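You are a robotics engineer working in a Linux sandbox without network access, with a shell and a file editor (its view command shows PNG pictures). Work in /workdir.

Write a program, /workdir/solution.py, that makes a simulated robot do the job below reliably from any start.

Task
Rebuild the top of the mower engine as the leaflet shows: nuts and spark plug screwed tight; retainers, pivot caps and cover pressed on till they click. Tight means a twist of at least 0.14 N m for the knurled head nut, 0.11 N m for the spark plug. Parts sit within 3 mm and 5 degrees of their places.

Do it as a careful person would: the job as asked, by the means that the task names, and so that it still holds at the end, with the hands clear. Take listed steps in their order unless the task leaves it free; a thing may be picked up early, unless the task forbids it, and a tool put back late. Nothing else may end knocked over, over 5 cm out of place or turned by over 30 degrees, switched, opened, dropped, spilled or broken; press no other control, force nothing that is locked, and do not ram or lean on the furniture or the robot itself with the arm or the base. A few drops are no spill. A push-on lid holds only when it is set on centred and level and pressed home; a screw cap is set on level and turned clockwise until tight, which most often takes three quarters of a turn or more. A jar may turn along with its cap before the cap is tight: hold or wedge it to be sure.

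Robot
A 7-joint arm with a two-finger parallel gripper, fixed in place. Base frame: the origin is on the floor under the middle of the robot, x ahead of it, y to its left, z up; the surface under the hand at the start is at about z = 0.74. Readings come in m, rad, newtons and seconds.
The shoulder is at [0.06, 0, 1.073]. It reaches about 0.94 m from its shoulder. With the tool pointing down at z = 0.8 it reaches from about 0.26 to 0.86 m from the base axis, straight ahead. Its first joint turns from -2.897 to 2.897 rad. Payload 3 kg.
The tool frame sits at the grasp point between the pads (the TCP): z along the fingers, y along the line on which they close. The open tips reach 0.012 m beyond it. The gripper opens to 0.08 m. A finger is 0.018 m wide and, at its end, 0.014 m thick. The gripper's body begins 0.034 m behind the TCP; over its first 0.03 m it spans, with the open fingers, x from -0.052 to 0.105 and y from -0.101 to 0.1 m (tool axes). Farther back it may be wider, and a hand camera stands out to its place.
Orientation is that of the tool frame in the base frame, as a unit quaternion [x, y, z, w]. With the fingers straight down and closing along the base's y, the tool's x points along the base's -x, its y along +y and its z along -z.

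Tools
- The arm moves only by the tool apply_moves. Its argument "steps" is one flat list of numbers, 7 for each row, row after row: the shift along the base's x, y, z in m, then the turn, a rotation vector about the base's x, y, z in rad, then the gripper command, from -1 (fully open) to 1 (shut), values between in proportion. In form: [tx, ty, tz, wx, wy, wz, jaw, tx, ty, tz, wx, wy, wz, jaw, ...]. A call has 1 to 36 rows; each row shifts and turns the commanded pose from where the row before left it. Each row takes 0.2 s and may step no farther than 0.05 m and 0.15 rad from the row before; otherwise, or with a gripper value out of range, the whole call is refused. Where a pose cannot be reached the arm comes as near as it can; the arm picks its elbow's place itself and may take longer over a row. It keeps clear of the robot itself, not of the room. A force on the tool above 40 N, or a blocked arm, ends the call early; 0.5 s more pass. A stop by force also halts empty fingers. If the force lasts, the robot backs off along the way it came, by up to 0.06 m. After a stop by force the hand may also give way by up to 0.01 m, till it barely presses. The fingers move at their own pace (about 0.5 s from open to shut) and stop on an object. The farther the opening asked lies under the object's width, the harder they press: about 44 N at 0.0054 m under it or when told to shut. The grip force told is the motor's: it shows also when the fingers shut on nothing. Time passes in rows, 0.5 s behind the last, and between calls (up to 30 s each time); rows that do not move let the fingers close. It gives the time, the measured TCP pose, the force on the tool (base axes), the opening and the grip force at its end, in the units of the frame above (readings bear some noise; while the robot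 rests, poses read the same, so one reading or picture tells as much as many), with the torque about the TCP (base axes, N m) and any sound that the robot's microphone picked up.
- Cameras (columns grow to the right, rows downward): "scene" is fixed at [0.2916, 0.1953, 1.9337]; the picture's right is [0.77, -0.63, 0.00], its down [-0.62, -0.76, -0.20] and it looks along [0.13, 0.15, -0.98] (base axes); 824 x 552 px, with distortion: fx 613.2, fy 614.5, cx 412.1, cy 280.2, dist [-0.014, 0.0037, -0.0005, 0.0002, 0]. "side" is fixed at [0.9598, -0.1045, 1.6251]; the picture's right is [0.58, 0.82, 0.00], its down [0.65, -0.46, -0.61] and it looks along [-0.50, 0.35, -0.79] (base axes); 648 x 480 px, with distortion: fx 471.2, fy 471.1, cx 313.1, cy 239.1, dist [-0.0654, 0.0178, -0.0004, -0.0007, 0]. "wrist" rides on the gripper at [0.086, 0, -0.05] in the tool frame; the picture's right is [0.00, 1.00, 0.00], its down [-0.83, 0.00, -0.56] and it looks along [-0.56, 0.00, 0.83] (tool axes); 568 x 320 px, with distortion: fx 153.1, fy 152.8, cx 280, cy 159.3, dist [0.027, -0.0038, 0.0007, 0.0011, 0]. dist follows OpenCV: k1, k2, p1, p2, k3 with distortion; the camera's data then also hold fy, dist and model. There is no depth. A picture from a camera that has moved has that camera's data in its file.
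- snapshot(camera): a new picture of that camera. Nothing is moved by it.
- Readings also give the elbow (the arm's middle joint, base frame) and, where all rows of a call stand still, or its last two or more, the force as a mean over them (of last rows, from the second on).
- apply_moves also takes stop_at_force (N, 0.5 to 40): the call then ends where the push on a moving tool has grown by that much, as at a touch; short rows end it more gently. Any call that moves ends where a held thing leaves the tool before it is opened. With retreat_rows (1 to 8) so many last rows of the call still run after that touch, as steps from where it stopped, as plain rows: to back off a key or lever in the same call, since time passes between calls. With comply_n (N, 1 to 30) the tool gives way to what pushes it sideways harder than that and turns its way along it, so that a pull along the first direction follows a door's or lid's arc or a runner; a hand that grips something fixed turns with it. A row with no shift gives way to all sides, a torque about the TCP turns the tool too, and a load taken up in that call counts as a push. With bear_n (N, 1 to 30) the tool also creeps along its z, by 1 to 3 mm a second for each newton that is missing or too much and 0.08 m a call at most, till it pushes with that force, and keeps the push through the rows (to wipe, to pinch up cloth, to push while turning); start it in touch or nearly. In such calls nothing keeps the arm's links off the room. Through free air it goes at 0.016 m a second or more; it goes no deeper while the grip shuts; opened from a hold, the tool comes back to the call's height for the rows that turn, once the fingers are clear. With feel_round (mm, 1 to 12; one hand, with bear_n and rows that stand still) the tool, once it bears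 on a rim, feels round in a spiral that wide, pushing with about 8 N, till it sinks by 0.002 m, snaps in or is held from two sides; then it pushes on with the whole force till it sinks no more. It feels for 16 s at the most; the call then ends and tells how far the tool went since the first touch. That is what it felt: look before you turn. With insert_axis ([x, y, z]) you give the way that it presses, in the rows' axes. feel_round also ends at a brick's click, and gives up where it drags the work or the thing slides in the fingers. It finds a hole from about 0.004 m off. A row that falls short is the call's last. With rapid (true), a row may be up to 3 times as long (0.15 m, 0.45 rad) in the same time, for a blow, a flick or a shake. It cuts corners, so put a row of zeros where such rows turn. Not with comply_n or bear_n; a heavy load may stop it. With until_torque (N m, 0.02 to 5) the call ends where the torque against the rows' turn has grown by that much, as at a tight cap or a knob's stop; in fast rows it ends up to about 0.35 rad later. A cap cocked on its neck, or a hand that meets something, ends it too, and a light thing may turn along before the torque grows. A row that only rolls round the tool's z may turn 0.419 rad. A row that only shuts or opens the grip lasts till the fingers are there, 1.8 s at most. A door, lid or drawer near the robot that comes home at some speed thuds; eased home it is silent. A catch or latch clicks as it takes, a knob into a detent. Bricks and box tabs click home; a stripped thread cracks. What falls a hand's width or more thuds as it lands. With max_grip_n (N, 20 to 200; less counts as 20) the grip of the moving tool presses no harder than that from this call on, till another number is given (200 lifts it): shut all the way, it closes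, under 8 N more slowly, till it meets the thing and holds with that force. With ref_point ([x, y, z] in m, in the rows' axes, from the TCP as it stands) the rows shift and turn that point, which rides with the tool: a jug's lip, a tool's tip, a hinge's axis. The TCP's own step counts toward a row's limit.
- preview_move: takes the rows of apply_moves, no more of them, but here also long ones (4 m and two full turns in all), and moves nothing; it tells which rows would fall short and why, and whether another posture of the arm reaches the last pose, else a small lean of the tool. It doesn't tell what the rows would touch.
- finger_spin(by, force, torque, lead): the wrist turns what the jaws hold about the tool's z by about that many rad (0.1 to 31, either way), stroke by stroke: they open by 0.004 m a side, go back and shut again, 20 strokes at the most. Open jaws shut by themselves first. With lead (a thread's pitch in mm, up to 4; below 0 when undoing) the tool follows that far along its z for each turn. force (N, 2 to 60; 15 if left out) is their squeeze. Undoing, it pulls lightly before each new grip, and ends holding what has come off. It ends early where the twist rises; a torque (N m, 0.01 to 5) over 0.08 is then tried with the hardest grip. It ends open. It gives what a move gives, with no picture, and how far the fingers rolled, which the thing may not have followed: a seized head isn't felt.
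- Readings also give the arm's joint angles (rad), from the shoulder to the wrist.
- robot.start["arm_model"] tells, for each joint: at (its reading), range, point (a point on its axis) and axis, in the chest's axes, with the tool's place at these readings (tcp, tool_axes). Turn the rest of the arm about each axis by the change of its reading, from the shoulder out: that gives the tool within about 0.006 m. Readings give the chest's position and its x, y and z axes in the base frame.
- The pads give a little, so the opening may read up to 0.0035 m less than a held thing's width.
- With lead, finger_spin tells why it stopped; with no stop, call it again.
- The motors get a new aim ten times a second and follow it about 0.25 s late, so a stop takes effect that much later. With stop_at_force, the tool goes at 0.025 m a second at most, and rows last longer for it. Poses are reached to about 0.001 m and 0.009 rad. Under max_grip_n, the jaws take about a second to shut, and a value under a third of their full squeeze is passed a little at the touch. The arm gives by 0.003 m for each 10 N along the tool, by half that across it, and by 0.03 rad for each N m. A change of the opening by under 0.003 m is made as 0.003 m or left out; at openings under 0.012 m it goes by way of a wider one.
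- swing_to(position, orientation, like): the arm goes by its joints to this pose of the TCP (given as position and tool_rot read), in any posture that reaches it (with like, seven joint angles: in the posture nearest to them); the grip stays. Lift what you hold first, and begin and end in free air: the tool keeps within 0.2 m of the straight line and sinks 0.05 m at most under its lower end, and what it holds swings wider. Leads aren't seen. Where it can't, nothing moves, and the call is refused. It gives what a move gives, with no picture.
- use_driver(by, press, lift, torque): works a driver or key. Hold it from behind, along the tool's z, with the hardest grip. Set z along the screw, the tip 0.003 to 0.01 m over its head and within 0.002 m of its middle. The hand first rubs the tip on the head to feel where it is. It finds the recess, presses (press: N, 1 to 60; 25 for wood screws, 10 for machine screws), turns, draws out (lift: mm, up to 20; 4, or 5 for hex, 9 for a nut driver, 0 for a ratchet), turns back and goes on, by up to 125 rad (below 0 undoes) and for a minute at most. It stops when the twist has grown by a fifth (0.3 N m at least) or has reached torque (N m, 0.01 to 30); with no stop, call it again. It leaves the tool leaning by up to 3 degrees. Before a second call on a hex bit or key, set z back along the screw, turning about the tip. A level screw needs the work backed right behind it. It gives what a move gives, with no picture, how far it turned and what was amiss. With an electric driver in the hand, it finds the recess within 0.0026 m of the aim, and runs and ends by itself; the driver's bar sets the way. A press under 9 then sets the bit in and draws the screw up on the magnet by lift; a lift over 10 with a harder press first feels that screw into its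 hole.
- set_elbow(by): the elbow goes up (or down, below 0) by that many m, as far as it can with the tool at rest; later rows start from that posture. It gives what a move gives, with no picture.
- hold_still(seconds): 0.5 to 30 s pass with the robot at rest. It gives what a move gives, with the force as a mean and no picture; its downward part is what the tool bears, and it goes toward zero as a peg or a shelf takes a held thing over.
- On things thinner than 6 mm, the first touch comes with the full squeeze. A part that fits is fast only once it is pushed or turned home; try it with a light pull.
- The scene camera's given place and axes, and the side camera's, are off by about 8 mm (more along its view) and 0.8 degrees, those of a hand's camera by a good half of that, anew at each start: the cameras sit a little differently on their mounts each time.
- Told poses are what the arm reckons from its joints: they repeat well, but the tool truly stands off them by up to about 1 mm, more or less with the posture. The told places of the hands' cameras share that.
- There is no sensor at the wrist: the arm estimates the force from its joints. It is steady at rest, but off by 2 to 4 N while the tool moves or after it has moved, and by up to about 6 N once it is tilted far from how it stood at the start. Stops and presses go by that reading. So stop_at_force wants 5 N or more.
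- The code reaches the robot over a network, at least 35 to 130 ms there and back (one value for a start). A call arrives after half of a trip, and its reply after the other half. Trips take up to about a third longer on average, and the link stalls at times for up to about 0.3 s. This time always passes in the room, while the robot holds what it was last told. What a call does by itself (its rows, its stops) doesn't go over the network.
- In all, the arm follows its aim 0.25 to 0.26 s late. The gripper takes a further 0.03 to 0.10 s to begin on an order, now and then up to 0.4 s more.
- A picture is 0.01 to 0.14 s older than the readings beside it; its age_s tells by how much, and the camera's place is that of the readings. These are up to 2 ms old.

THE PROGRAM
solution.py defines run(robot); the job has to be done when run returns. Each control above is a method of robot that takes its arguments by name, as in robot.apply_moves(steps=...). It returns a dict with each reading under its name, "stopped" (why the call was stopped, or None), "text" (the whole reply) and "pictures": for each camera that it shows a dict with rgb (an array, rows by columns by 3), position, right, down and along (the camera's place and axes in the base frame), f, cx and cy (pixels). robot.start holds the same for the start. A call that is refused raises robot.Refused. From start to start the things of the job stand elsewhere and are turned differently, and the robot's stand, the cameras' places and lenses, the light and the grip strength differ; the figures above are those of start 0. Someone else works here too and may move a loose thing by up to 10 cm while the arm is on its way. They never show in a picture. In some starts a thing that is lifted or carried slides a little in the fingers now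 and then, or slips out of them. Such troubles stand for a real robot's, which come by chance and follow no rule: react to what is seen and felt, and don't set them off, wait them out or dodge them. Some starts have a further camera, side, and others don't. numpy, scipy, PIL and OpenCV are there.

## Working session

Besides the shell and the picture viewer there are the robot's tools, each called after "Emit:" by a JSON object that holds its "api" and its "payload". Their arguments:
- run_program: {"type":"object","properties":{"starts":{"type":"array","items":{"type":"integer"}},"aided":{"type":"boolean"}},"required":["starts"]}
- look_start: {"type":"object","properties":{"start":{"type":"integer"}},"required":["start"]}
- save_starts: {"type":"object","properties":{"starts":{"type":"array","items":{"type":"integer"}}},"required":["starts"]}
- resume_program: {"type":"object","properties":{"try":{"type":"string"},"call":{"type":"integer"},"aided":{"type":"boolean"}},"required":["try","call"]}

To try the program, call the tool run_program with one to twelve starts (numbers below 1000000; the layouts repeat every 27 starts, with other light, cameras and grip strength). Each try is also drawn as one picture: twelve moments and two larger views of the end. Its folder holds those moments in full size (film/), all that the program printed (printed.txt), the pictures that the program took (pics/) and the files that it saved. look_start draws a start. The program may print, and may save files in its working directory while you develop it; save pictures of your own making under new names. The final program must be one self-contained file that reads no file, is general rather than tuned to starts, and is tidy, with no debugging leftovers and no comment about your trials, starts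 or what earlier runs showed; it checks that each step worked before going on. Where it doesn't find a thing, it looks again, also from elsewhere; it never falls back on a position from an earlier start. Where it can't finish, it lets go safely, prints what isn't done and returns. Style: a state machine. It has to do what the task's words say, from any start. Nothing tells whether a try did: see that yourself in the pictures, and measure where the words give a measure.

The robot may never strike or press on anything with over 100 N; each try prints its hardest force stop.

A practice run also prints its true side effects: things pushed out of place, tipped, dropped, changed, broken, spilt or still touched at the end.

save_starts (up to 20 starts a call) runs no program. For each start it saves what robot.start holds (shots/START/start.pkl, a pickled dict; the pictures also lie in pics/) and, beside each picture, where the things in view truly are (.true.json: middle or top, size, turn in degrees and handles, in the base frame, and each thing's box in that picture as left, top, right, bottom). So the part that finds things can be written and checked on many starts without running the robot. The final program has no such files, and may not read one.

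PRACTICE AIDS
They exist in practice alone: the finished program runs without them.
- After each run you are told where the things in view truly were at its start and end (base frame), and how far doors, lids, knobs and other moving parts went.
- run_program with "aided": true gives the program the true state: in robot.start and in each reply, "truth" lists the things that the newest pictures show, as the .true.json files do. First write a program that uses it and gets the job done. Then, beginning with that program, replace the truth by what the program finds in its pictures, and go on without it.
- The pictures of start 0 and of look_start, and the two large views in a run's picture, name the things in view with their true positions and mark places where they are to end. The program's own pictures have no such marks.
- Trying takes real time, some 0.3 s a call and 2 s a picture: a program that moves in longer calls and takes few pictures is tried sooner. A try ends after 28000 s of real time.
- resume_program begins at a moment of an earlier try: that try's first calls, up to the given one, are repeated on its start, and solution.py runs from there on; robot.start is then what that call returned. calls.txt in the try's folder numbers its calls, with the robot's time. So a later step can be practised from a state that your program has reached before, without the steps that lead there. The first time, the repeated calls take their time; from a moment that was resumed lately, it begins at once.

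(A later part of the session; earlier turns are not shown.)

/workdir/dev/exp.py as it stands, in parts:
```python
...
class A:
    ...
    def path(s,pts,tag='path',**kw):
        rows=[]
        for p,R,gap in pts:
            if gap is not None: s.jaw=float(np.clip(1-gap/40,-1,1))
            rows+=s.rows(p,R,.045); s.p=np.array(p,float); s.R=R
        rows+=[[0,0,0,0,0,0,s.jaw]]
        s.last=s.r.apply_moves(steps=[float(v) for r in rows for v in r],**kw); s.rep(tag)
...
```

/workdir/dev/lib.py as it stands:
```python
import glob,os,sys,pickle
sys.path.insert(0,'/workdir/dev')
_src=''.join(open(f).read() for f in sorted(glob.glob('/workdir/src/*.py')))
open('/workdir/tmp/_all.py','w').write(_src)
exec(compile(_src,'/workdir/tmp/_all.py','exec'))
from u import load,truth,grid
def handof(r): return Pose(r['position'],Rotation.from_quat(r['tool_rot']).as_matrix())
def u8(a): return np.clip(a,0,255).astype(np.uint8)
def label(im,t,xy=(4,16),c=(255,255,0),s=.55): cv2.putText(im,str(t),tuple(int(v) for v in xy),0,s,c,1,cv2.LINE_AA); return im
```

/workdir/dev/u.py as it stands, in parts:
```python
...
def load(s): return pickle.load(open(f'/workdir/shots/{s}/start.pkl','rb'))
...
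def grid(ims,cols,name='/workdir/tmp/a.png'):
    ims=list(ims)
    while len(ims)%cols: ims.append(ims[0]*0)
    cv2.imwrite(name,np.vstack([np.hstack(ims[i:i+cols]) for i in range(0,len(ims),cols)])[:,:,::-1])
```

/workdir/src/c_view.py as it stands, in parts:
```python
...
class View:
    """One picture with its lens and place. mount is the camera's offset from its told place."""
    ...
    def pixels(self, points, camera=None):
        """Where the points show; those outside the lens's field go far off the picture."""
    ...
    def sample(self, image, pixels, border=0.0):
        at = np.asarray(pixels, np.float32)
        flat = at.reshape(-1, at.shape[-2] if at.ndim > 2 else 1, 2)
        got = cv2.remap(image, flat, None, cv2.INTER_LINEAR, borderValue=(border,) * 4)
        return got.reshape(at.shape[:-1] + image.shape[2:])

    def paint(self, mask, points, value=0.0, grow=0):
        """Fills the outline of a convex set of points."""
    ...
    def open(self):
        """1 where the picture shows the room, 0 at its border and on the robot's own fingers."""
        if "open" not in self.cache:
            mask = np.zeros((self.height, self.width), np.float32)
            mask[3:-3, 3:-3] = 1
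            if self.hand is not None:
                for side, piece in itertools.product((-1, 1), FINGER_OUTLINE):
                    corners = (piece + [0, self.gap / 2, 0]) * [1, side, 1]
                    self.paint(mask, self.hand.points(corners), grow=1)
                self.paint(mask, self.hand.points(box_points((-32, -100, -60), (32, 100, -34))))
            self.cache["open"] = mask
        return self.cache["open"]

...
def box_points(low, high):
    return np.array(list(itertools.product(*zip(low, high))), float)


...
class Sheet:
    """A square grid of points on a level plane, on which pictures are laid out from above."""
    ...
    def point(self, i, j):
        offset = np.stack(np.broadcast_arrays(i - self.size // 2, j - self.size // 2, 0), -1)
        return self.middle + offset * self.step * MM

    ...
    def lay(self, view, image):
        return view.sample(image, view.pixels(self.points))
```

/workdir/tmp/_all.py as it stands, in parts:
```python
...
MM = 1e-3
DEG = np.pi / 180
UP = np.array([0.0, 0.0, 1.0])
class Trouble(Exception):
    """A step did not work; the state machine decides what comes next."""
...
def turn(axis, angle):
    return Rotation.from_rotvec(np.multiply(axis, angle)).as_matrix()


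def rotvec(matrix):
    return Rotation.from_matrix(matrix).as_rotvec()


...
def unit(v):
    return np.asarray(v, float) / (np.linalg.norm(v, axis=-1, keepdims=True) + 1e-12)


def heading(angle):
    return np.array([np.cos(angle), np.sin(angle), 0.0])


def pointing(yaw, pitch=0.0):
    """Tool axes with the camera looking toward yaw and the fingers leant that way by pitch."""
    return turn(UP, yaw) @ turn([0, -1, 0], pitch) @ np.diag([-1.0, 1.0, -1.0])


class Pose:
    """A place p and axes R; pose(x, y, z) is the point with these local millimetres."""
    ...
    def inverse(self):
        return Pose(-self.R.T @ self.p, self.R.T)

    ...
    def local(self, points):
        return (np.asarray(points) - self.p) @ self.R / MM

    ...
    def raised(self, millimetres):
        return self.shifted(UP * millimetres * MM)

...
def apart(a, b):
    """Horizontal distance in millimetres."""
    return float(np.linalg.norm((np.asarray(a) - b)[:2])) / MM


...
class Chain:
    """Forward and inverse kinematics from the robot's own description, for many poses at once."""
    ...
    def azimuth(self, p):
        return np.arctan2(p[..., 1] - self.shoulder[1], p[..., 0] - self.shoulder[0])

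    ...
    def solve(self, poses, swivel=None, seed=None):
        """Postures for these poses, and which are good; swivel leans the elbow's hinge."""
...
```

View /workdir/tmp/a.png

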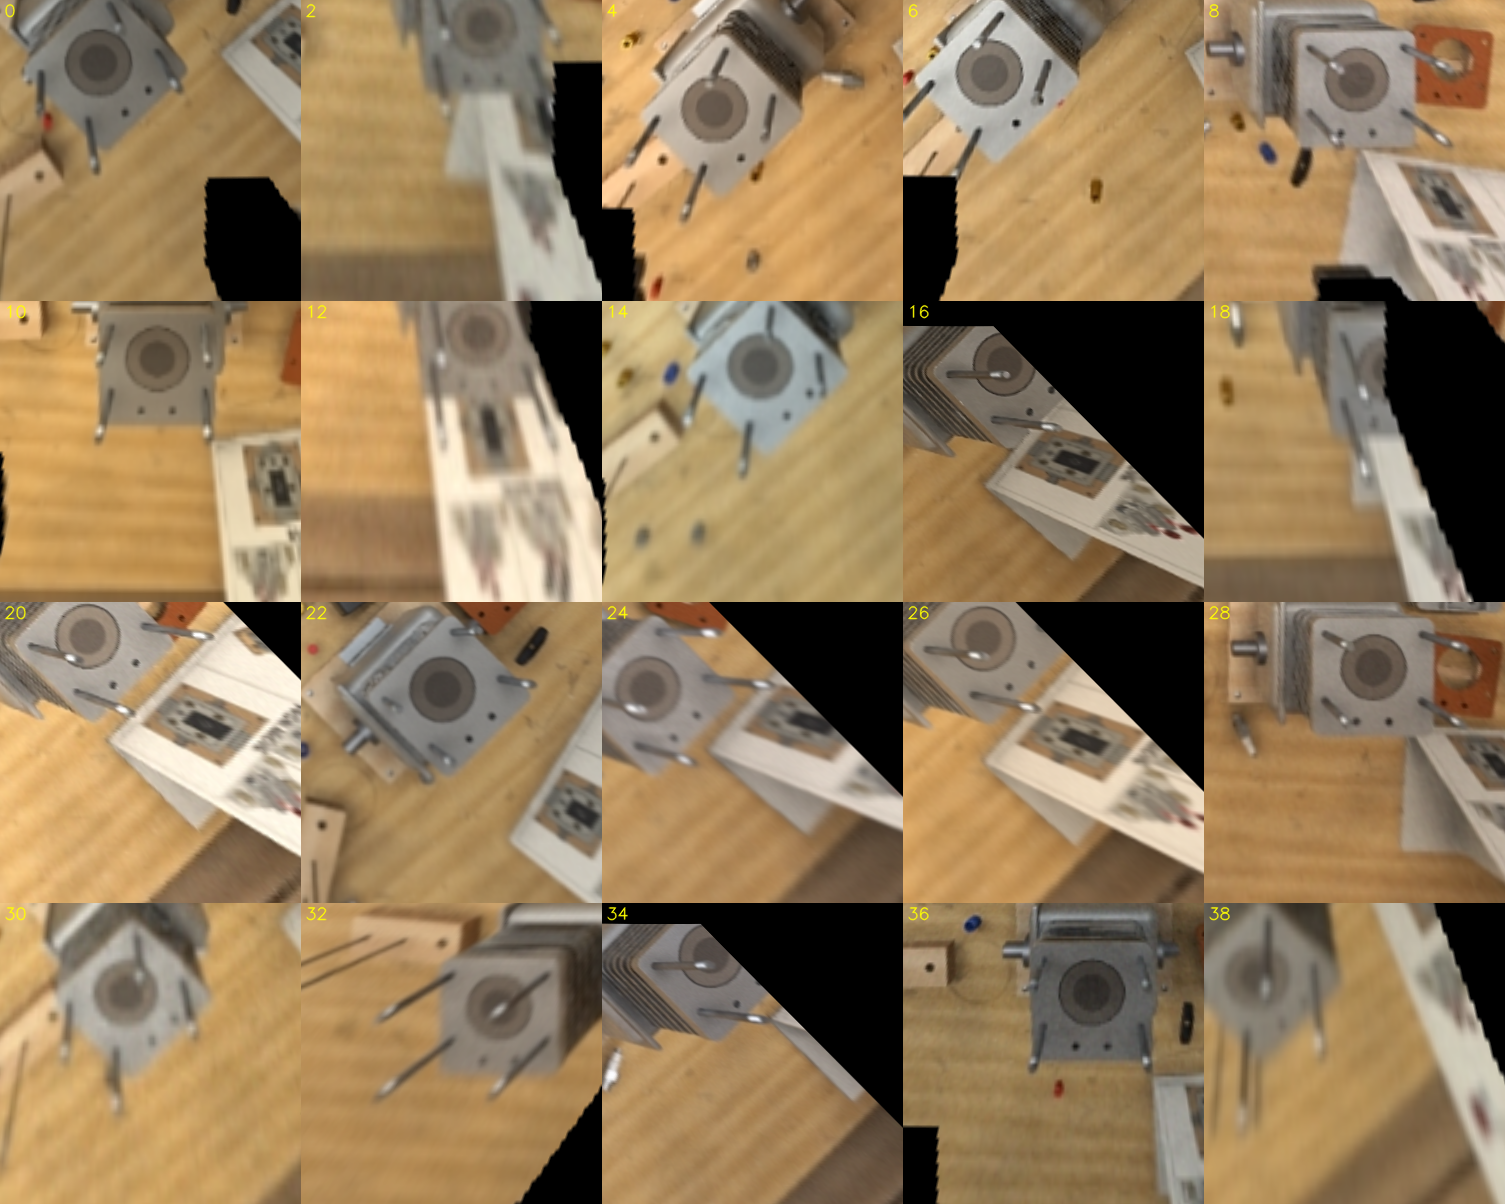

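View /workdir/tmp/b.png

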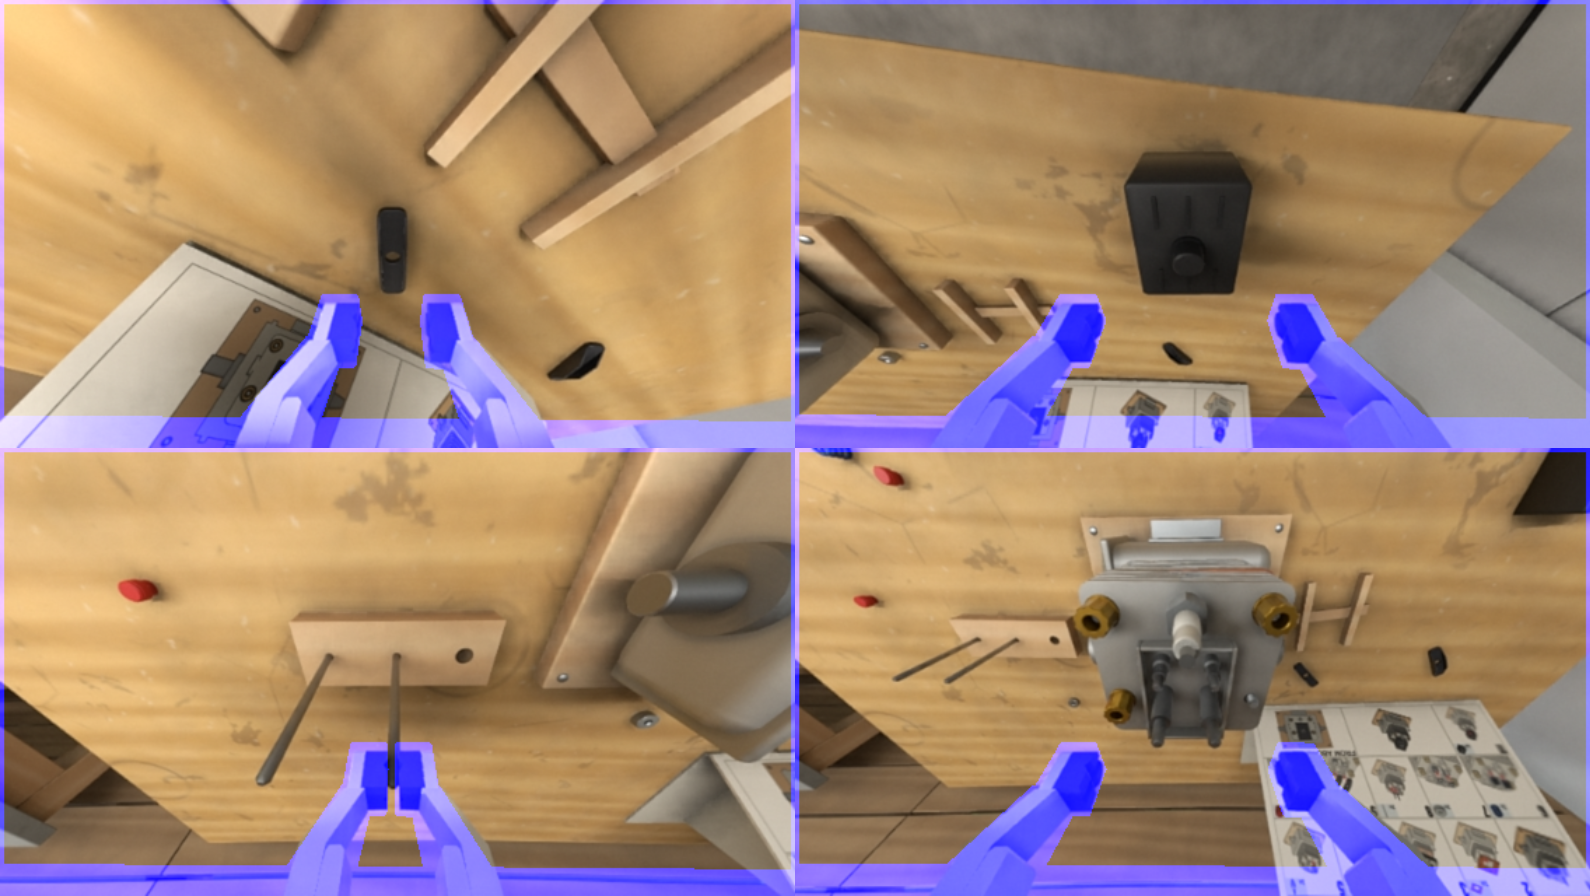

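```bash
cd /workdir; python - <<'E'
s=open('src/c_view.py').read()
s=s.replace("""                self.paint(mask, self.hand.points(box_points((-32, -100, -60), (32, 100, -34))))
""","")
open('src/c_view.py','w').write(s)
E
cat > src/d_fit.py <<'E'
# ------------------------------------------------------------------------------------------------
# Fitting a drawing to pictures. A drawing is a function of the eye's place in the part's frame. It
# gives rows of point, outward direction, tangent and sign (+1: lighter outside, 0: any contrast).
# ------------------------------------------------------------------------------------------------

def edge_rows(points, outward, tangent, sign):
    points = np.atleast_2d(points)
    return np.column_stack([points, np.broadcast_to(outward, points.shape),
                            np.broadcast_to(tangent, points.shape), np.full(len(points), sign)])


def ring(x, y, z, radius, count=24):
    angle = np.arange(count) * 2 * np.pi / count
    return np.c_[x + radius * np.cos(angle), y + radius * np.sin(angle), np.full(count, z)]


def circle(x, y, z, radius, count, sign):
    outward = ring(0, 0, 0, 1, count)
    return edge_rows(ring(x, y, z, radius, count), outward, np.cross(UP, outward), sign)


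def line(a, b, outward, count, sign):
    share = (np.arange(count)[:, None] + 0.5) / count
    return edge_rows(a + share * np.subtract(b, a), outward, unit(np.subtract(b, a)), sign)


def frame(x0, x1, y0, y1, z, corner, count, sign=0):
    """The straight parts of a rectangle's outline."""
    return np.vstack([line((x0 + corner, y0, z), (x1 - corner, y0, z), (0, -1, 0), count, sign),
                      line((x0 + corner, y1, z), (x1 - corner, y1, z), (0, 1, 0), count, sign),
                      line((x0, y0 + corner, z), (x0, y1 - corner, z), (-1, 0, 0), count, sign),
                      line((x1, y0 + corner, z), (x1, y1 - corner, z), (1, 0, 0), count, sign)])


def flanks(x, y, radius, bottom, top, eye, count):
    """The two side edges of an upright cylinder."""
    toward = np.arctan2(eye[1] - y, eye[0] - x)
    spread = np.arccos(min(radius / np.hypot(eye[0] - x, eye[1] - y), 0.99))
    return np.vstack([line((x, y, bottom) + radius * out, (x, y, top) + radius * out, out, count, 0)
                      for out in (heading(toward - spread), heading(toward + spread))])


def turned(*profile):
    """Points on a solid of revolution round z, from (radius, z) pairs."""
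    return np.vstack([ring(0, 0, z, radius) for radius, z in profile])


def slab(x0, x1, y0, y1, z0, z1, corner):
    """Points on a box with rounded upright edges."""
    return np.vstack([ring(x, y, z, corner, 16) for x in (x0 + corner, x1 - corner)
                      for y in (y0 + corner, y1 - corner) for z in (z0, z1)])


def outline(bodies, eye, spacing, sign=0):
    """The silhouette of a union of convex bodies, each given as points."""
    ahead = unit(np.vstack(bodies).mean(0) - eye)
    across = unit(np.cross(ahead, np.eye(3)[np.argmin(abs(ahead))]))
    basis = np.c_[across, np.cross(ahead, across)]

    def flat(points):
        return np.float32(1000 * ((points - eye) @ basis) / ((points - eye) @ ahead)[:, None])

    hulls = [body[cv2.convexHull(flat(body), returnPoints=False)[:, 0]] for body in bodies]
    rows = []
    for hull in hulls:
        steps = np.roll(hull, -1, 0) - hull
        ends = np.cumsum(np.linalg.norm(np.cross(steps, unit(hull - eye)), axis=1)) + 1e-9
        along = np.arange(spacing / 2, ends[-1], spacing)
        k = np.searchsorted(ends, along)
        points = hull[k] + steps[k] * (1 - (ends[k] - along) / np.diff(ends, prepend=0)[k])[:, None]
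        outward = unit(np.cross(steps[k], points - eye))
        outward *= np.sign(np.sum(outward * (points - hull.mean(0)), 1))[:, None]
        free = np.ones(len(points), bool)
        for other in (flat(h) for h in hulls if h is not hull):
            free &= [cv2.pointPolygonTest(other, tuple(map(float, q)), False) < 0
                     for q in flat(points + 0.5 * outward)]
        rows.append(edge_rows(points, outward, unit(steps[k]), sign)[free])
    return np.vstack(rows)


def unhidden(rows, bodies, eye):
    """The rows that none of the convex bodies hides."""
    keep = np.ones(len(rows), bool)
    for body in bodies:
        ahead = unit(body.mean(0) - eye)
        across = unit(np.cross(ahead, np.eye(3)[np.argmin(abs(ahead))]))
        d = np.vstack([body, rows[:, :3]]) - eye
        depth = d @ ahead
        flat = np.float32(1000 * d @ np.c_[across, np.cross(ahead, across)] / depth[:, None])
        hull = cv2.convexHull(flat[:len(body)])
        keep &= [cv2.pointPolygonTest(hull, tuple(map(float, q)), True) < -8
                 for q in flat[len(body):]]
    return rows[keep]


def edge_normals(view, pose, rows, camera=None):
    """Each row's pixel and the outward direction of its edge in the picture."""
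    at, out, along = view.pixels(pose.points(np.stack(
        [rows[:, :3], rows[:, :3] + 0.1 * rows[:, 3:6], rows[:, :3] + 0.1 * rows[:, 6:9]])), camera)
    normal = unit((along - at)[:, ::-1] * [-1, 1])
    return at, normal * np.sign(np.sum((out - at) * normal, 1))[:, None]


def edge_strength(change, sign):
    return np.where(sign == 0, np.linalg.norm(change, axis=-1) / 1.73, change.mean(-1) * sign)


def find_edges(view, pose, rows, reach, camera):
    """The strongest edge within reach (pixels) of each row: pixel, normal and weight."""
    at, normal = edge_normals(view, pose, rows, camera)
    offsets = np.arange(-reach - 1.5, reach + 1.51, 0.25)
    probes = at[:, None] + offsets[:, None] * normal[:, None]
    profile = view.sample(view.rgb, probes)
    slope = ndimage.gaussian_filter1d(profile, 1.8, axis=1, order=1)[:, 5:-5] * 4
    strength = edge_strength(slope, rows[:, 9:]) * 100 / (profile.mean((1, 2))[:, None] + 30)
    k = np.argmax(strength * (1 - 0.3 * (offsets[5:-5] / reach) ** 2), 1)
    k = np.clip(k, 1, strength.shape[1] - 2)
    a, b, c = (strength[np.arange(len(k)), k + i] for i in (-1, 0, 1))
    shift = offsets[5:-5][k] + 0.25 * np.clip(0.5 * (a - c) / np.minimum(a - 2 * b + c, -1e-6), -2, 2)
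    seen = view.sample(view.open, probes[:, [5, len(offsets) // 2, -6]]).min(1) > 0.99
    found = seen & (b > 2) & (b > 0.97 * np.maximum(a, c))
    return at + normal * shift[:, None], normal, found * np.minimum(b / 9, 1), seen


def contrast(view, poses, rows):
    """How well the picture shows the drawing's edges at each of many poses, from 0 to 1."""
    sides = np.stack([rows[:, :3] - rows[:, 3:6] * 2.5, rows[:, :3] + rows[:, 3:6] * 2.5])
    at = view.pixels(np.array([pose.points(sides) for pose in poses]))
    inner, outer = np.moveaxis(view.sample(view.rgb, at), 1, 0)
    seen = view.sample(view.open, at).min(1)
    strength = edge_strength(outer - inner, rows[:, 9]) / ((outer + inner).mean(-1) / 2 + 30)
    return np.mean(np.clip(strength / 0.2, -0.5, 1) * seen, 1)


FLAT = (0.02, 0.02, 0, 0, 0, 0.3)
FLAT_ANY_HEIGHT = (0.02, 0.02, 0.02, 0, 0, 0.3)
FREE = (0.02, 0.02, 0.02, 0.2, 0.2, 0.3)
ROUND = (0.02, 0.02, 0, 0, 0, 0)


@dataclass
class Fit:
    pose: Pose
    match: float    # share of the edges in sight that lie where the drawing has them
    seen: float     # share of the drawing that is in sight
    mount: np.ndarray


def fit(views, drawing, pose, freedom, reaches=(5, 3, 2, 1.5), axes=np.eye(3), calibrate=False):
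    """Moves pose till the drawing lies on the pictures' edges.

    freedom is how far it is expected to shift along and turn about the given axes (0: not at
    all). With calibrate the offset of the camera on its mount is found along with it.
    """
    count = len(views)
    spread = np.r_[freedom, np.full(6, 0.01 * calibrate), np.tile(np.repeat([3e-4, 6e-4], 3), count)]
    spread = np.maximum(spread, 1e-8)
    x = np.zeros(len(spread))

    def placed(x):
        return Pose(pose.p + axes @ x[:3], turn(axes @ x[3:6], 1) @ pose.R)

    def camera(x, i):
        offset = views[i].mount + x[6:12] + x[12 + 6 * i:18 + 6 * i]
        return views[i].told @ Pose(offset[:3], turn(offset[3:], 1))

    def misses(x, i):
        at, normal = edges[i][:2]
        return np.sum((views[i].pixels(placed(x).points(rows[i][:, :3]), camera(x, i)) - at) * normal, 1)

    for reach in reaches:
        rows = [drawing(placed(x).local(view.camera.p)) for view in views]
        edges = [find_edges(view, placed(x), rows[i], reach, camera(x, i))
                 for i, view in enumerate(views)]
        slopes = []
        for i in range(count):
            here, slope = misses(x, i), np.zeros((len(rows[i]), len(x)))
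            for j in np.flatnonzero(spread[:6] > 1e-8).tolist() + list(range(6, 12)):
                slope[:, j] = (misses(x + 1e-6 * np.eye(len(x))[j], i) - here) / 1e-6
            slope[:, 12 + 6 * i:18 + 6 * i] = slope[:, 6:12]
            slopes.append(slope)
        slope, trust = np.vstack(slopes), np.concatenate([e[2] for e in edges])
        miss = np.concatenate([misses(x, i) for i in range(count)])
        for width in np.array([1, 0.7, 0.5, 0.35, 0.35]) * reach:
            weight = trust / (1 + (miss / width) ** 2) ** 2 / 0.35 ** 2
            step = -np.linalg.solve(slope.T @ (slope * weight[:, None]) + np.diag(spread ** -2.0),
                                    slope.T @ (weight * miss) + x / spread ** 2)
            x, miss = x + step, miss + slope @ step
    seen = np.concatenate([e[3] for e in edges])
    return Fit(placed(x), np.sum((abs(miss) < 0.7) & (trust > 0)) / max(seen.sum(), 1), seen.mean(),
               views[0].mount + x[6:12])


E
cat > src/e_parts.py <<'E'
# ------------------------------------------------------------------------------------------------
# The engine and its parts
# ------------------------------------------------------------------------------------------------

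TABLE_GUESS = 0.74
DECK = 160.0        # the block's top face over the table
STUDS = [(-48, 33), (48, 33), (48, -33), (-48, -33)]
SIDES = (16, -16)   # x of the two valves, rocker posts and push rods


def deck_drawing(eye):
    return np.vstack([frame(-60, 60, -49, 69, 0, 12, 10), circle(0, 0, 0, 18.5, 20, 1)]
                     + [circle(x, 54, 0, 3.5, 8, 1) for x in SIDES]
                     + [flanks(x, y, 3.7, 8, 40, eye, 4) for x, y in STUDS])


def find_deck(view, table):
    """The pose of the block's top face, known by the dark disc of its piston, or None."""
    sheet = Sheet(np.r_[view.camera.p[:2], table + DECK * MM], 460, 2.0)
    tint, seen = sheet.lay(view, view.tint), sheet.lay(view, view.open)
    radius = np.hypot(*(np.indices((47, 47)) - 23)) * 2.0
    disc = np.float32(radius < 46)
    pattern = np.interp(radius, [17, 20, 31, 35], [-1.0, -0.55, -0.55, 0.0])
    pattern = np.float32((pattern - pattern[disc > 0].mean()) * disc)
    disc /= disc.sum()

    def mean(image):
        return cv2.filter2D(image, -1, disc)

    light = tint[..., 2]
    score = cv2.filter2D(light, -1, pattern) / np.sqrt(
        (mean(light ** 2) - mean(light) ** 2 + 1e-3) * np.sum(pattern ** 2) * np.sum(disc > 0))
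    score *= (mean(seen) > 0.99) & (mean(np.float32(tint[..., 1] > 0.2)) > 0.9)
    if score.max() < 0.6:
        return None
    middle = sheet.point(*np.unravel_index(score.argmax(), score.shape))
    poses = [Pose.flat(*middle, yaw * DEG) for yaw in range(0, 360, 3)]
    rows = np.vstack([frame(-60, 60, -49, 69, 0, 12, 10)] + [circle(x, 54, 0, 3.5, 8, 1) for x in SIDES])
    found = fit([view], deck_drawing, poses[np.argmax(contrast(view, poses, rows))], FLAT_ANY_HEIGHT)
    return found.pose if found.match > 0.5 else None


E
cat > tmp/m.py <<'E'
import sys,time; sys.path.insert(0,'/workdir/dev')
from lib import *
for s in range(0,40):
    S=load(s); v=View(S['pictures']['wrist'],hand=handof(S)); t=time.time()
    p=find_deck(v,.74); print(s,None if p is None else (p.p.round(3).tolist(),round(p.yaw/DEG,1)),round(time.time()-t,2),end=' | ')
E
python tmp/m.py
```

```text
0 ([0.482, 0.421, 0.903], np.float64(-45.3)) 0.14 | 1 ([0.539, 0.2, 0.9], np.float64(-89.8)) 0.12 | 2 ([0.68, -0.001, 0.899], np.float64(-90.2)) 0.12 | 3 None 0.12 | 4 ([0.381, 0.383, 0.902], np.float64(-45.4)) 0.12 | 5 ([0.684, -0.095, 0.905], np.float64(-90.4)) 0.12 | 6 ([0.408, 0.343, 0.904], np.float64(-45.4)) 0.12 | 7 None 0.11 | 8 ([0.429, 0.395, 0.896], np.float64(-89.7)) 0.12 | 9 ([0.479, -0.051, 0.908], np.float64(-90.5)) 0.12 | 10 ([0.441, -0.302, 0.894], np.float64(-90.9)) 0.12 | 11 ([0.556, 0.416, 0.905], np.float64(-45.2)) 0.12 | 12 None 0.12 | 13 ([0.374, 0.521, 0.908], np.float64(-45.1)) 0.12 | 14 ([0.443, 0.449, 0.902], np.float64(-45.2)) 0.12 | 15 None 0.1 | 16 None 0.1 | 17 ([0.449, 0.446, 0.895], np.float64(-45.2)) 0.12 | 18 None 0.12 | 19 ([0.381, -0.386, 0.903], np.float64(-135.4)) 0.12 | 20 ([0.455, 0.308, 0.895], np.float64(-45.3)) 0.12 | 21 ([0.487, 0.343, 0.898], np.float64(-45.6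)) 0.12 | 22 ([0.312, 0.452, 0.901], np.float64(-45.1)) 0.13 | 23 ([0.375, 0.449, 0.911], np.float64(-45.0)) 0.12 | 24 ([0.375, 0.449, 0.899], np.float64(-45.2)) 0.11 | 25 ([0.438, 0.299, 0.896], np.float64(-89.9)) 0.12 | 26 ([0.482, 0.392, 0.912], np.float64(-44.5)) 0.12 | 27 ([0.484, 0.411, 0.901], np.float64(-45.5)) 0.11 | 28 ([0.538, 0.199, 0.902], np.float64(-90.3)) 0.12 | 29 None 0.1 | 30 ([0.443, 0.449, 0.897], np.float64(-45.0)) 0.12 | 31 ([0.378, 0.38, 0.902], np.float64(-44.9)) 0.11 | 32 ([0.687, -0.098, 0.898], np.float64(-89.9)) 0.12 | 33 ([0.416, 0.343, 0.899], np.float64(-44.9)) 0.12 | 34 None 0.1 | 35 ([0.43, 0.399, 0.9], np.float64(-90.0)) 0.12 | 36 ([0.475, -0.052, 0.903], np.float64(-89.6)) 0.11 | 37 ([0.441, -0.299, 0.892], np.float64(-90.4)) 0.11 | 38 None 0.11 | 39 ([0.672, -0.034, 0.906], np.float64(-89.4)) 0.12 | 
```

```bash
cd /workdir; cat > src/h_arm.py <<'E'
# ------------------------------------------------------------------------------------------------
# Moving
# ------------------------------------------------------------------------------------------------

def between(a, b, step, angle):
    """Evenly spaced poses from a (left out) to b, at most step (mm) and angle apart."""
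    shift, twist = b.p - a.p, rotvec(b.R @ a.R.T)
    count = int(np.ceil(max(np.linalg.norm(shift) / (step * MM), np.linalg.norm(twist) / angle, 1e-6)))
    return [Pose(a.p + shift * k / count, turn(twist, k / count) @ a.R) for k in range(1, count + 1)]


class Arm:
    """The robot's controls in terms of poses and millimetres, and its latest readings."""

    SHUT = 0.0

    def __init__(self, robot):
        self.robot = robot
        self.chain = Chain(robot.start)
        self.mount = np.zeros(6)
        self.read(robot.start)
        self.aim, self.aim_known = self.pose, False
        self.opening = self.gap if robot.start["grip_force"] < 3 else self.SHUT
        self.eye = self.pose.inverse() @ View(robot.snapshot(camera="wrist")["pictures"]["wrist"]).told

    def read(self, reply):
        self.reply = reply
        self.pose = Pose(reply["position"], Rotation.from_quat(reply["tool_rot"]).as_matrix())
        self.joints = np.array(reply["joint angles"])
        self.gap = reply["finger_gap"] / MM
        self.force = np.array(reply.get("mean force", reply["ft_force"]))
        self.twist = reply["wrist_torque"][2]
        self.stopped = reply["stopped"]
        self.snapped = any(word in str(reply.get("heard", "")) for word in ("snap", "click"))

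    def send(self, stops, **options):
        """Runs one row for each (pose, opening); False if the robot stopped short."""
        for first in range(0, len(stops), 36):
            steps = []
            for pose, opening in stops[first:first + 36]:
                steps += [*(pose.p - self.aim.p), *rotvec(pose.R @ self.aim.R.T), 1 - opening / 40]
                self.aim, self.opening = pose, opening
            self.read(self.robot.apply_moves(steps=[float(v) for v in steps], **options))
            if self.stopped or "bear_n" in options:
                self.aim, self.aim_known = self.pose, False
            if self.stopped:
                return False
        return True

    def follow(self, poses, step=40.0, rest=2, **options):
        """Goes along straight lines through the poses; False if the robot stopped short."""
        rows, last = [], self.aim
        for pose in poses:
            rows += between(last, pose, step, 0.14)
            last = pose
        return self.send([(pose, self.opening) for pose in rows + [last] * rest], **options)

    def glide(self, *poses, step=40.0):
        """Goes through free air, and learns from the readings where the commanded pose stands."""
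        if not self.follow(poses, step):
            raise Trouble("the arm was stopped on its way")
        shift, twist = self.pose.p - self.aim.p, rotvec(self.pose.R @ self.aim.R.T)
        if np.linalg.norm(shift) > 20 * MM:
            self.aim = self.pose
            raise Trouble("the arm fell short of its goal")
        gain = 0.4 if self.aim_known and np.linalg.norm(shift) < 2 * MM else 1.0
        self.aim = Pose(self.aim.p + gain * shift, turn(twist, gain) @ self.aim.R)
        self.aim_known = True

    def settle(self, pose, step=40.0):
        """Glides to the pose and corrects what is left."""
        for _ in range(3):
            self.glide(pose, step=step)
            if (np.linalg.norm(self.pose.p - pose.p) < 0.55 * MM
                    and np.linalg.norm(rotvec(self.pose.R @ pose.R.T)) < 0.009):
                break

    def touch(self, pose, newtons=6.0, step=4.0):
        """Goes slowly toward the pose; True if it met something on the way."""
        return not self.follow([pose], step, stop_at_force=newtons)

    def swing(self, pose, joints):
        try:
            self.read(self.robot.swing_to(
                position=pose.p.tolist(), orientation=Rotation.from_matrix(pose.R).as_quat().tolist(),
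                like=joints.tolist()))
        except self.robot.Refused as refusal:
            raise Trouble(f"a swing was refused: {refusal}") from refusal
        self.aim, self.aim_known = self.pose, False
        if self.stopped:
            raise Trouble("a swing was stopped")

    def grip(self, opening, **options):
        self.send([(self.aim, float(np.clip(opening, 0, 80)))], **options)

    def look(self):
        picture = self.robot.snapshot(camera="wrist")["pictures"]["wrist"]
        return View(picture, self.mount, self.pose, self.gap)

    def viewpoint(self, target, yaw, pitch, distance):
        """The tool pose that has the target in the middle of the picture, distance (mm) away."""
        R = pointing(yaw, pitch)
        return Pose(target - R @ self.eye(0, 0, distance), R)


E
cat > dev/rec.py <<'E'
import pickle,atexit
class Rec:
    """Wraps the robot, and keeps every picture with the readings beside it."""
    def __init__(s,robot):
        s.r=robot; s.start=robot.start; s.Refused=robot.Refused; s.last={k:v for k,v in robot.start.items() if k!='pictures'}; s.n=0; s.tag=''
        s.f=open('views.pkl','wb'); s.count=0
    def __getattr__(s,name):
        f=getattr(s.r,name)
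        def call(**kw):
            out=f(**kw); s.n+=1
            if name=='snapshot':
                pickle.dump((s.tag,dict(s.last,truth=out.get('truth'),call=s.n),dict(out['pictures'][kw['camera']])),s.f); s.f.flush(); s.count+=1
            else: s.last={k:v for k,v in out.items() if k not in('pictures','truth')}
            return out
        return call
def views(run):
    import glob
    d=sorted(glob.glob(f'/workdir/runs/{run}*'))[-1]; out=[]
    with open(d+'/views.pkl','rb') as f:
        while True:
            try: out.append(pickle.load(f))
            except EOFError: return out
E
cat > solution.py <<'E'
import sys; sys.path.insert(0,'/workdir/dev')
from lib import *
from rec import Rec
import time
def run(robot):
    robot=Rec(robot); a=Arm(robot); ch=a.chain
    def go(poses):
        q,ok=ch.solve(poses,0.)
        if not ok.any(): print('none'); return False
        k=ok.argmax(); a.swing(poses[k],q[k]); a.glide(poses[k]); return True
    az0=ch.azimuth(a.pose.p); deck=None
    for d in (0,-50,50):
        az=az0+d*DEG; t=np.r_[ch.shoulder[:2],.74]+.52*heading(az)
        go([a.viewpoint(t,az,-30*DEG,520)]); robot.tag='over'; deck=find_deck(a.look(),.74)
        if deck: break
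    print(d,deck.p.round(3),round(deck.yaw/DEG,1))
    az=ch.azimuth(deck.p); robot.tag='cal'; V=[]
    for yaw,pitch,dist in ((0,-30,230),(-90,0,190),(0,0,165),(90,0,190),(180,-10,190)):
        if go([a.viewpoint(deck(0,10,0),az+yaw*DEG,p*DEG,dist) for p in (pitch,pitch+10,pitch+20)]): V.append(a.look())
    f=fit(V,deck_drawing,deck,FLAT_ANY_HEIGHT,calibrate=True); print(f.pose.p.round(4),round(f.pose.yaw/DEG,2),round(f.match,2),(f.mount*1000).round(1))
    robot.tag='survey'
    a.glide(a.pose.raised(60))
    for x,y in ((0,170),(190,130),(380,20),(220,-100),(-150,-120),(-380,0),(-200,110)):
        t=deck(x,y,-160); az=ch.azimuth(t)
        c=[a.viewpoint(t-k*.03*heading(az),az+yaw*DEG,-34*DEG,410) for k in range(10) for yaw in (0,180)]
        if go(c): a.look()
E
time true
```

```text
real	0m0.000s
user	0m0.000s
sys	0m0.000s
```

Emit:
{"api": "run_program", "payload": {"starts": [27,28,29]}}

```text
start 27: the program ran to its end; ended at 52 s after 41 calls; force stops 0; side effects: none; picture: runs/037_start27/film.png
truly, at the start (base frame, m): copper head gasket middle [0.352, 0.639, 0.755], turned -45.0 degrees; cylinder head middle [0.282, 0.479, 0.78], turned 61.0 degrees; push rod middle [0.792, 0.309, 0.808], turned -55.0 degrees; valve spring middle [0.792, 0.113, 0.75], turned -63.0 degrees; rocker arm middle [0.493, 0.663, 0.745], turned -95.0 degrees; push rod middle [0.821, 0.265, 0.808], turned -55.0 degrees; valve spring middle [0.622, 0.263, 0.75], turned -72.0 degrees; rocker arm middle [0.111, 0.561, 0.745], turned -97.0 degrees; knurled head nut middle [0.645, 0.061, 0.749], turned 83.0 degrees; knurled head nut middle [0.571, 0.204, 0.749], turned 74.0 degrees; knurled head nut middle [0.703, 0.12, 0.749], turned -41.0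 degrees; knurled head nut middle [0.389, 0.279, 0.749], turned 146.0 degrees; spark plug middle [0.472, 0.281, 0.75], turned -160.0 degrees; spring retainer middle [0.594, 0.497, 0.744], turned -80.0 degrees; spring retainer middle [0.773, 0.196, 0.744], turned 91.0 degrees; red pivot cap middle [0.69, 0.368, 0.748], turned 101.0 degrees
truly, at the end (base frame, m): copper head gasket middle [0.352, 0.639, 0.755], turned -45.0 degrees; cylinder head middle [0.282, 0.479, 0.78], turned 61.0 degrees; push rod middle [0.792, 0.309, 0.808], turned -55.0 degrees; valve spring middle [0.792, 0.113, 0.75], turned -63.0 degrees; rocker arm middle [0.493, 0.663, 0.745], turned -95.0 degrees; push rod middle [0.821, 0.265, 0.808], turned -55.0 degrees; valve spring middle [0.622, 0.263, 0.75], turned -72.0 degrees; rocker arm middle [0.111, 0.561, 0.745], turned -97.0 degrees; knurled head nut middle [0.645, 0.061, 0.749], turned 83.0 degrees; knurled head nut middle [0.571, 0.204, 0.749], turned 74.0 degrees; knurled head nut middle [0.703, 0.12, 0.749], turned -41.0 degrees; knurled head nut middle [0.389, 0.279, 0.749], turned 146.0 degrees; spark plug middle [0.472, 0.281, 0.75], turned -160.0 degrees; spring retainer middle [0.594, 0.497, 0.744], turned -80.0 degrees; spring retainer middle [0.773, 0.196, 0.744], turned 91.0 degrees; red pivot cap middle [0.69, 0.368, 0.748], turned 101.0 degrees
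0 [0.488 0.411 0.896] -45.8
[0.4873 0.414  0.9003] -45.25 0.72 [  3.8  -2.9  -0.1 -13.3  -4.9  -8.4]

start 28: the program ran to its end; ended at 53 s after 41 calls; force stops 0; side effects: none; picture: runs/037_start28/film.png
truly, at the start (base frame, m): copper head gasket middle [0.602, 0.421, 0.755], turned -98.0 degrees; cylinder head middle [0.445, 0.407, 0.78], turned -93.0 degrees; push rod middle [0.645, -0.057, 0.808], turned -82.0 degrees; valve spring middle [0.63, -0.195, 0.75], turned 171.0 degrees; rocker arm middle [0.38, 0.65, 0.745], turned -133.0 degrees; push rod middle [0.651, -0.11, 0.808], turned -82.0 degrees; valve spring middle [0.474, -0.031, 0.75], turned -6.0 degrees; rocker arm middle [0.421, 0.261, 0.745], turned 174.0 degrees; knurled head nut middle [0.56, 0.028, 0.749], turned 115.0 degrees; knurled head nut middle [0.552, -0.074, 0.749], turned -113.0 degrees; knurled head nut middle [0.475, -0.227, 0.749], turned -165.0 degrees; knurled head nut middle [0.349, 0.083, 0.749], turned 63.0 degrees; spark plug middle [0.697, 0.105, 0.75], turned 115.0 degrees; spring retainer middle [0.364, 0.142, 0.744], turned 81.0 degrees; spring retainer middle [0.409, 0.097, 0.744], turned 92.0 degrees; red pivot cap middle [0.557, -0.209, 0.748], turned 95.0 degrees
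truly, at the end (base frame, m): copper head gasket middle [0.602, 0.421, 0.755], turned -98.0 degrees; cylinder head middle [0.445, 0.407, 0.78], turned -93.0 degrees; push rod middle [0.645, -0.057, 0.808], turned -82.0 degrees; valve spring middle [0.63, -0.195, 0.75], turned 171.0 degrees; rocker arm middle [0.38, 0.65, 0.745], turned -133.0 degrees; push rod middle [0.651, -0.11, 0.808], turned -82.0 degrees; valve spring middle [0.474, -0.031, 0.75], turned -6.0 degrees; rocker arm middle [0.421, 0.261, 0.745], turned 174.0 degrees; knurled head nut middle [0.56, 0.028, 0.749], turned 115.0 degrees; knurled head nut middle [0.552, -0.074, 0.749], turned -113.0 degrees; knurled head nut middle [0.475, -0.227, 0.749], turned -165.0 degrees; knurled head nut middle [0.349, 0.083, 0.749], turned 63.0 degrees; spark plug middle [0.697, 0.105, 0.75], turned 115.0 degrees; spring retainer middle [0.364, 0.142, 0.744], turned 81.0 degrees; spring retainer middle [0.409, 0.097, 0.744], turned 92.0 degrees; red pivot cap middle [0.557, -0.209, 0.748], turned 95.0 degrees
0 [0.539 0.199 0.901] -90.0
[0.5373 0.2004 0.8993] -90.09 0.91 [-0.7 -3.7  3.4 -6.4  7.3 -1.6]

start 29: the program ran to its end; ended at 54 s after 41 calls; force stops 0; side effects: none; picture: runs/037_start29/film.png
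truly, at the start (base frame, m): copper head gasket middle [0.753, 0.218, 0.755], turned -101.0 degrees; cylinder head middle [0.573, 0.184, 0.78], turned 51.0 degrees; push rod middle [0.855, -0.284, 0.808], turned -111.0 degrees; valve spring middle [0.747, -0.151, 0.75], turned 159.0 degrees; rocker arm middle [0.782, 0.428, 0.745], turned 1.0 degrees; push rod middle [0.835, -0.332, 0.808], turned -111.0 degrees; valve spring middle [0.545, -0.154, 0.75], turned -154.0 degrees; rocker arm middle [0.633, 0.499, 0.745], turned 131.0 degrees; knurled head nut middle [0.578, -0.387, 0.749], turned 160.0 degrees; knurled head nut middle [0.548, 0.014, 0.749], turned -110.0 degrees; knurled head nut middle [0.586, -0.343, 0.749], turned 153.0 degrees; knurled head nut middle [0.678, -0.247, 0.749], turned 52.0 degrees; spark plug middle [0.627, -0.146, 0.75], turned -75.0 degrees; spring retainer middle [0.677, -0.349, 0.744], turned 23.0 degrees; spring retainer middle [0.524, -0.359, 0.744], turned 109.0 degrees; red pivot cap middle [0.542, -0.267, 0.748], turned -44.0 degrees
truly, at the end (base frame, m): copper head gasket middle [0.753, 0.218, 0.755], turned -101.0 degrees; cylinder head middle [0.573, 0.184, 0.78], turned 51.0 degrees; push rod middle [0.855, -0.284, 0.808], turned -111.0 degrees; valve spring middle [0.747, -0.151, 0.75], turned 159.0 degrees; rocker arm middle [0.782, 0.428, 0.745], turned 1.0 degrees; push rod middle [0.835, -0.332, 0.808], turned -111.0 degrees; valve spring middle [0.545, -0.154, 0.75], turned -154.0 degrees; rocker arm middle [0.633, 0.499, 0.745], turned 131.0 degrees; knurled head nut middle [0.578, -0.387, 0.749], turned 160.0 degrees; knurled head nut middle [0.548, 0.014, 0.749], turned -110.0 degrees; knurled head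 nut middle [0.586, -0.343, 0.749], turned 153.0 degrees; knurled head nut middle [0.678, -0.247, 0.749], turned 52.0 degrees; spark plug middle [0.627, -0.146, 0.75], turned -75.0 degrees; spring retainer middle [0.677, -0.349, 0.744], turned 23.0 degrees; spring retainer middle [0.524, -0.359, 0.744], turned 109.0 degrees; red pivot cap middle [0.542, -0.267, 0.748], turned -44.0 degrees
0 [ 0.682 -0.005  0.901] -90.4
[ 0.6837 -0.0016  0.8941] -90.11 0.62 [ 1.6 -0.4  3.4  3.3  3.6 -2.5]
```

```bash
ls /workdir/runs | tail -4
```

```text
036_start3
037_start27
037_start28
037_start29
```

```bash
cd /workdir; cat >> dev/lib.py <<'E'
from rec import views as rawviews
def getviews(run,tag=None,mount=None):
    return [View(p,mount,handof(r),r['finger_gap']*1000) for t,r,p in rawviews(run) if tag is None or t==tag]
def overlay(v,drawing,pose,half=90,size=400,c=(0,0,0)):
    cw=pose(*c); eye=v.camera.p; d=np.linalg.norm(cw-eye); az=(cw-eye)/d; ax=unit(v.camera.R[:,0]-az*(az@v.camera.R[:,0])); ay=np.cross(az,ax)
    a=(np.arange(size)-(size-1)/2)*2*half*MM/size; U,W=np.meshgrid(a,a)
    im=u8(cv2.remap(v.rgb,v.pixels(cw+U[...,None]*ax+W[...,None]*ay).astype(np.float32),None,cv2.INTER_CUBIC))
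    if drawing:
        X=pose.points(drawing(pose.local(eye))[:,:3])-eye
        for q in np.stack([X@ax,X@ay],1)/(X@az)[:,None]*d*size/2/(half*MM)+(size-1)/2: cv2.circle(im,tuple(int(t*16) for t in q),14,(0,255,0),-1,cv2.LINE_AA,4)
    return im
E
cat > tmp/m.py <<'E'
import sys,time; sys.path.insert(0,'/workdir/dev')
from lib import *
ims=[]
for run in ('037_start27','037_start29'):
    deck=find_deck(getviews(run,'over')[0],.74); V=getviews(run,'cal')
    for reaches in ((5,3,2,1.5),(8,6,4,3,2,1.5),(10,8,6,4,3,2,1.5,1.5)):
        t=time.time(); f=fit(V,deck_drawing,deck,FLAT_ANY_HEIGHT,reaches,calibrate=True); print(f.pose.p.round(4),round(f.pose.yaw/DEG,2),round(f.match,2),(f.mount*1000).round(1),round(time.time()-t,2))
    for v in V: v.mount=f.mount
    ims+=[overlay(v,deck_drawing,f.pose,size=320) for v in V]
grid(ims,5)
grid([u8(v.rgb) for v in getviews('037_start29','survey')+getviews('037_start29','over')],3,'/workdir/tmp/b.png')
E
python tmp/m.py
```

```text
[0.4873 0.414  0.9003] -45.25 0.72 [  3.8  -2.9  -0.1 -13.3  -4.9  -8.4] 0.05
[0.4868 0.4145 0.9005] -45.28 0.92 [  4.6  -2.6  -0.6 -11.9  -6.3  -8.2] 0.07
[0.4868 0.4145 0.9005] -45.28 0.91 [  4.6  -2.6  -0.6 -12.   -6.3  -8.2] 0.1
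[ 0.6837 -0.0016  0.8941] -90.11 0.62 [ 1.6 -0.4  3.4  3.3  3.6 -2.5] 0.05
[0.6863 0.     0.8996] -90.08 0.91 [ 4.7  4.  -1.   5.8  1.9 -3.5] 0.07
[6.863e-01 1.000e-04 8.996e-01] -90.08 0.91 [ 4.7  4.  -1.   5.8  1.9 -3.5] 0.1
```

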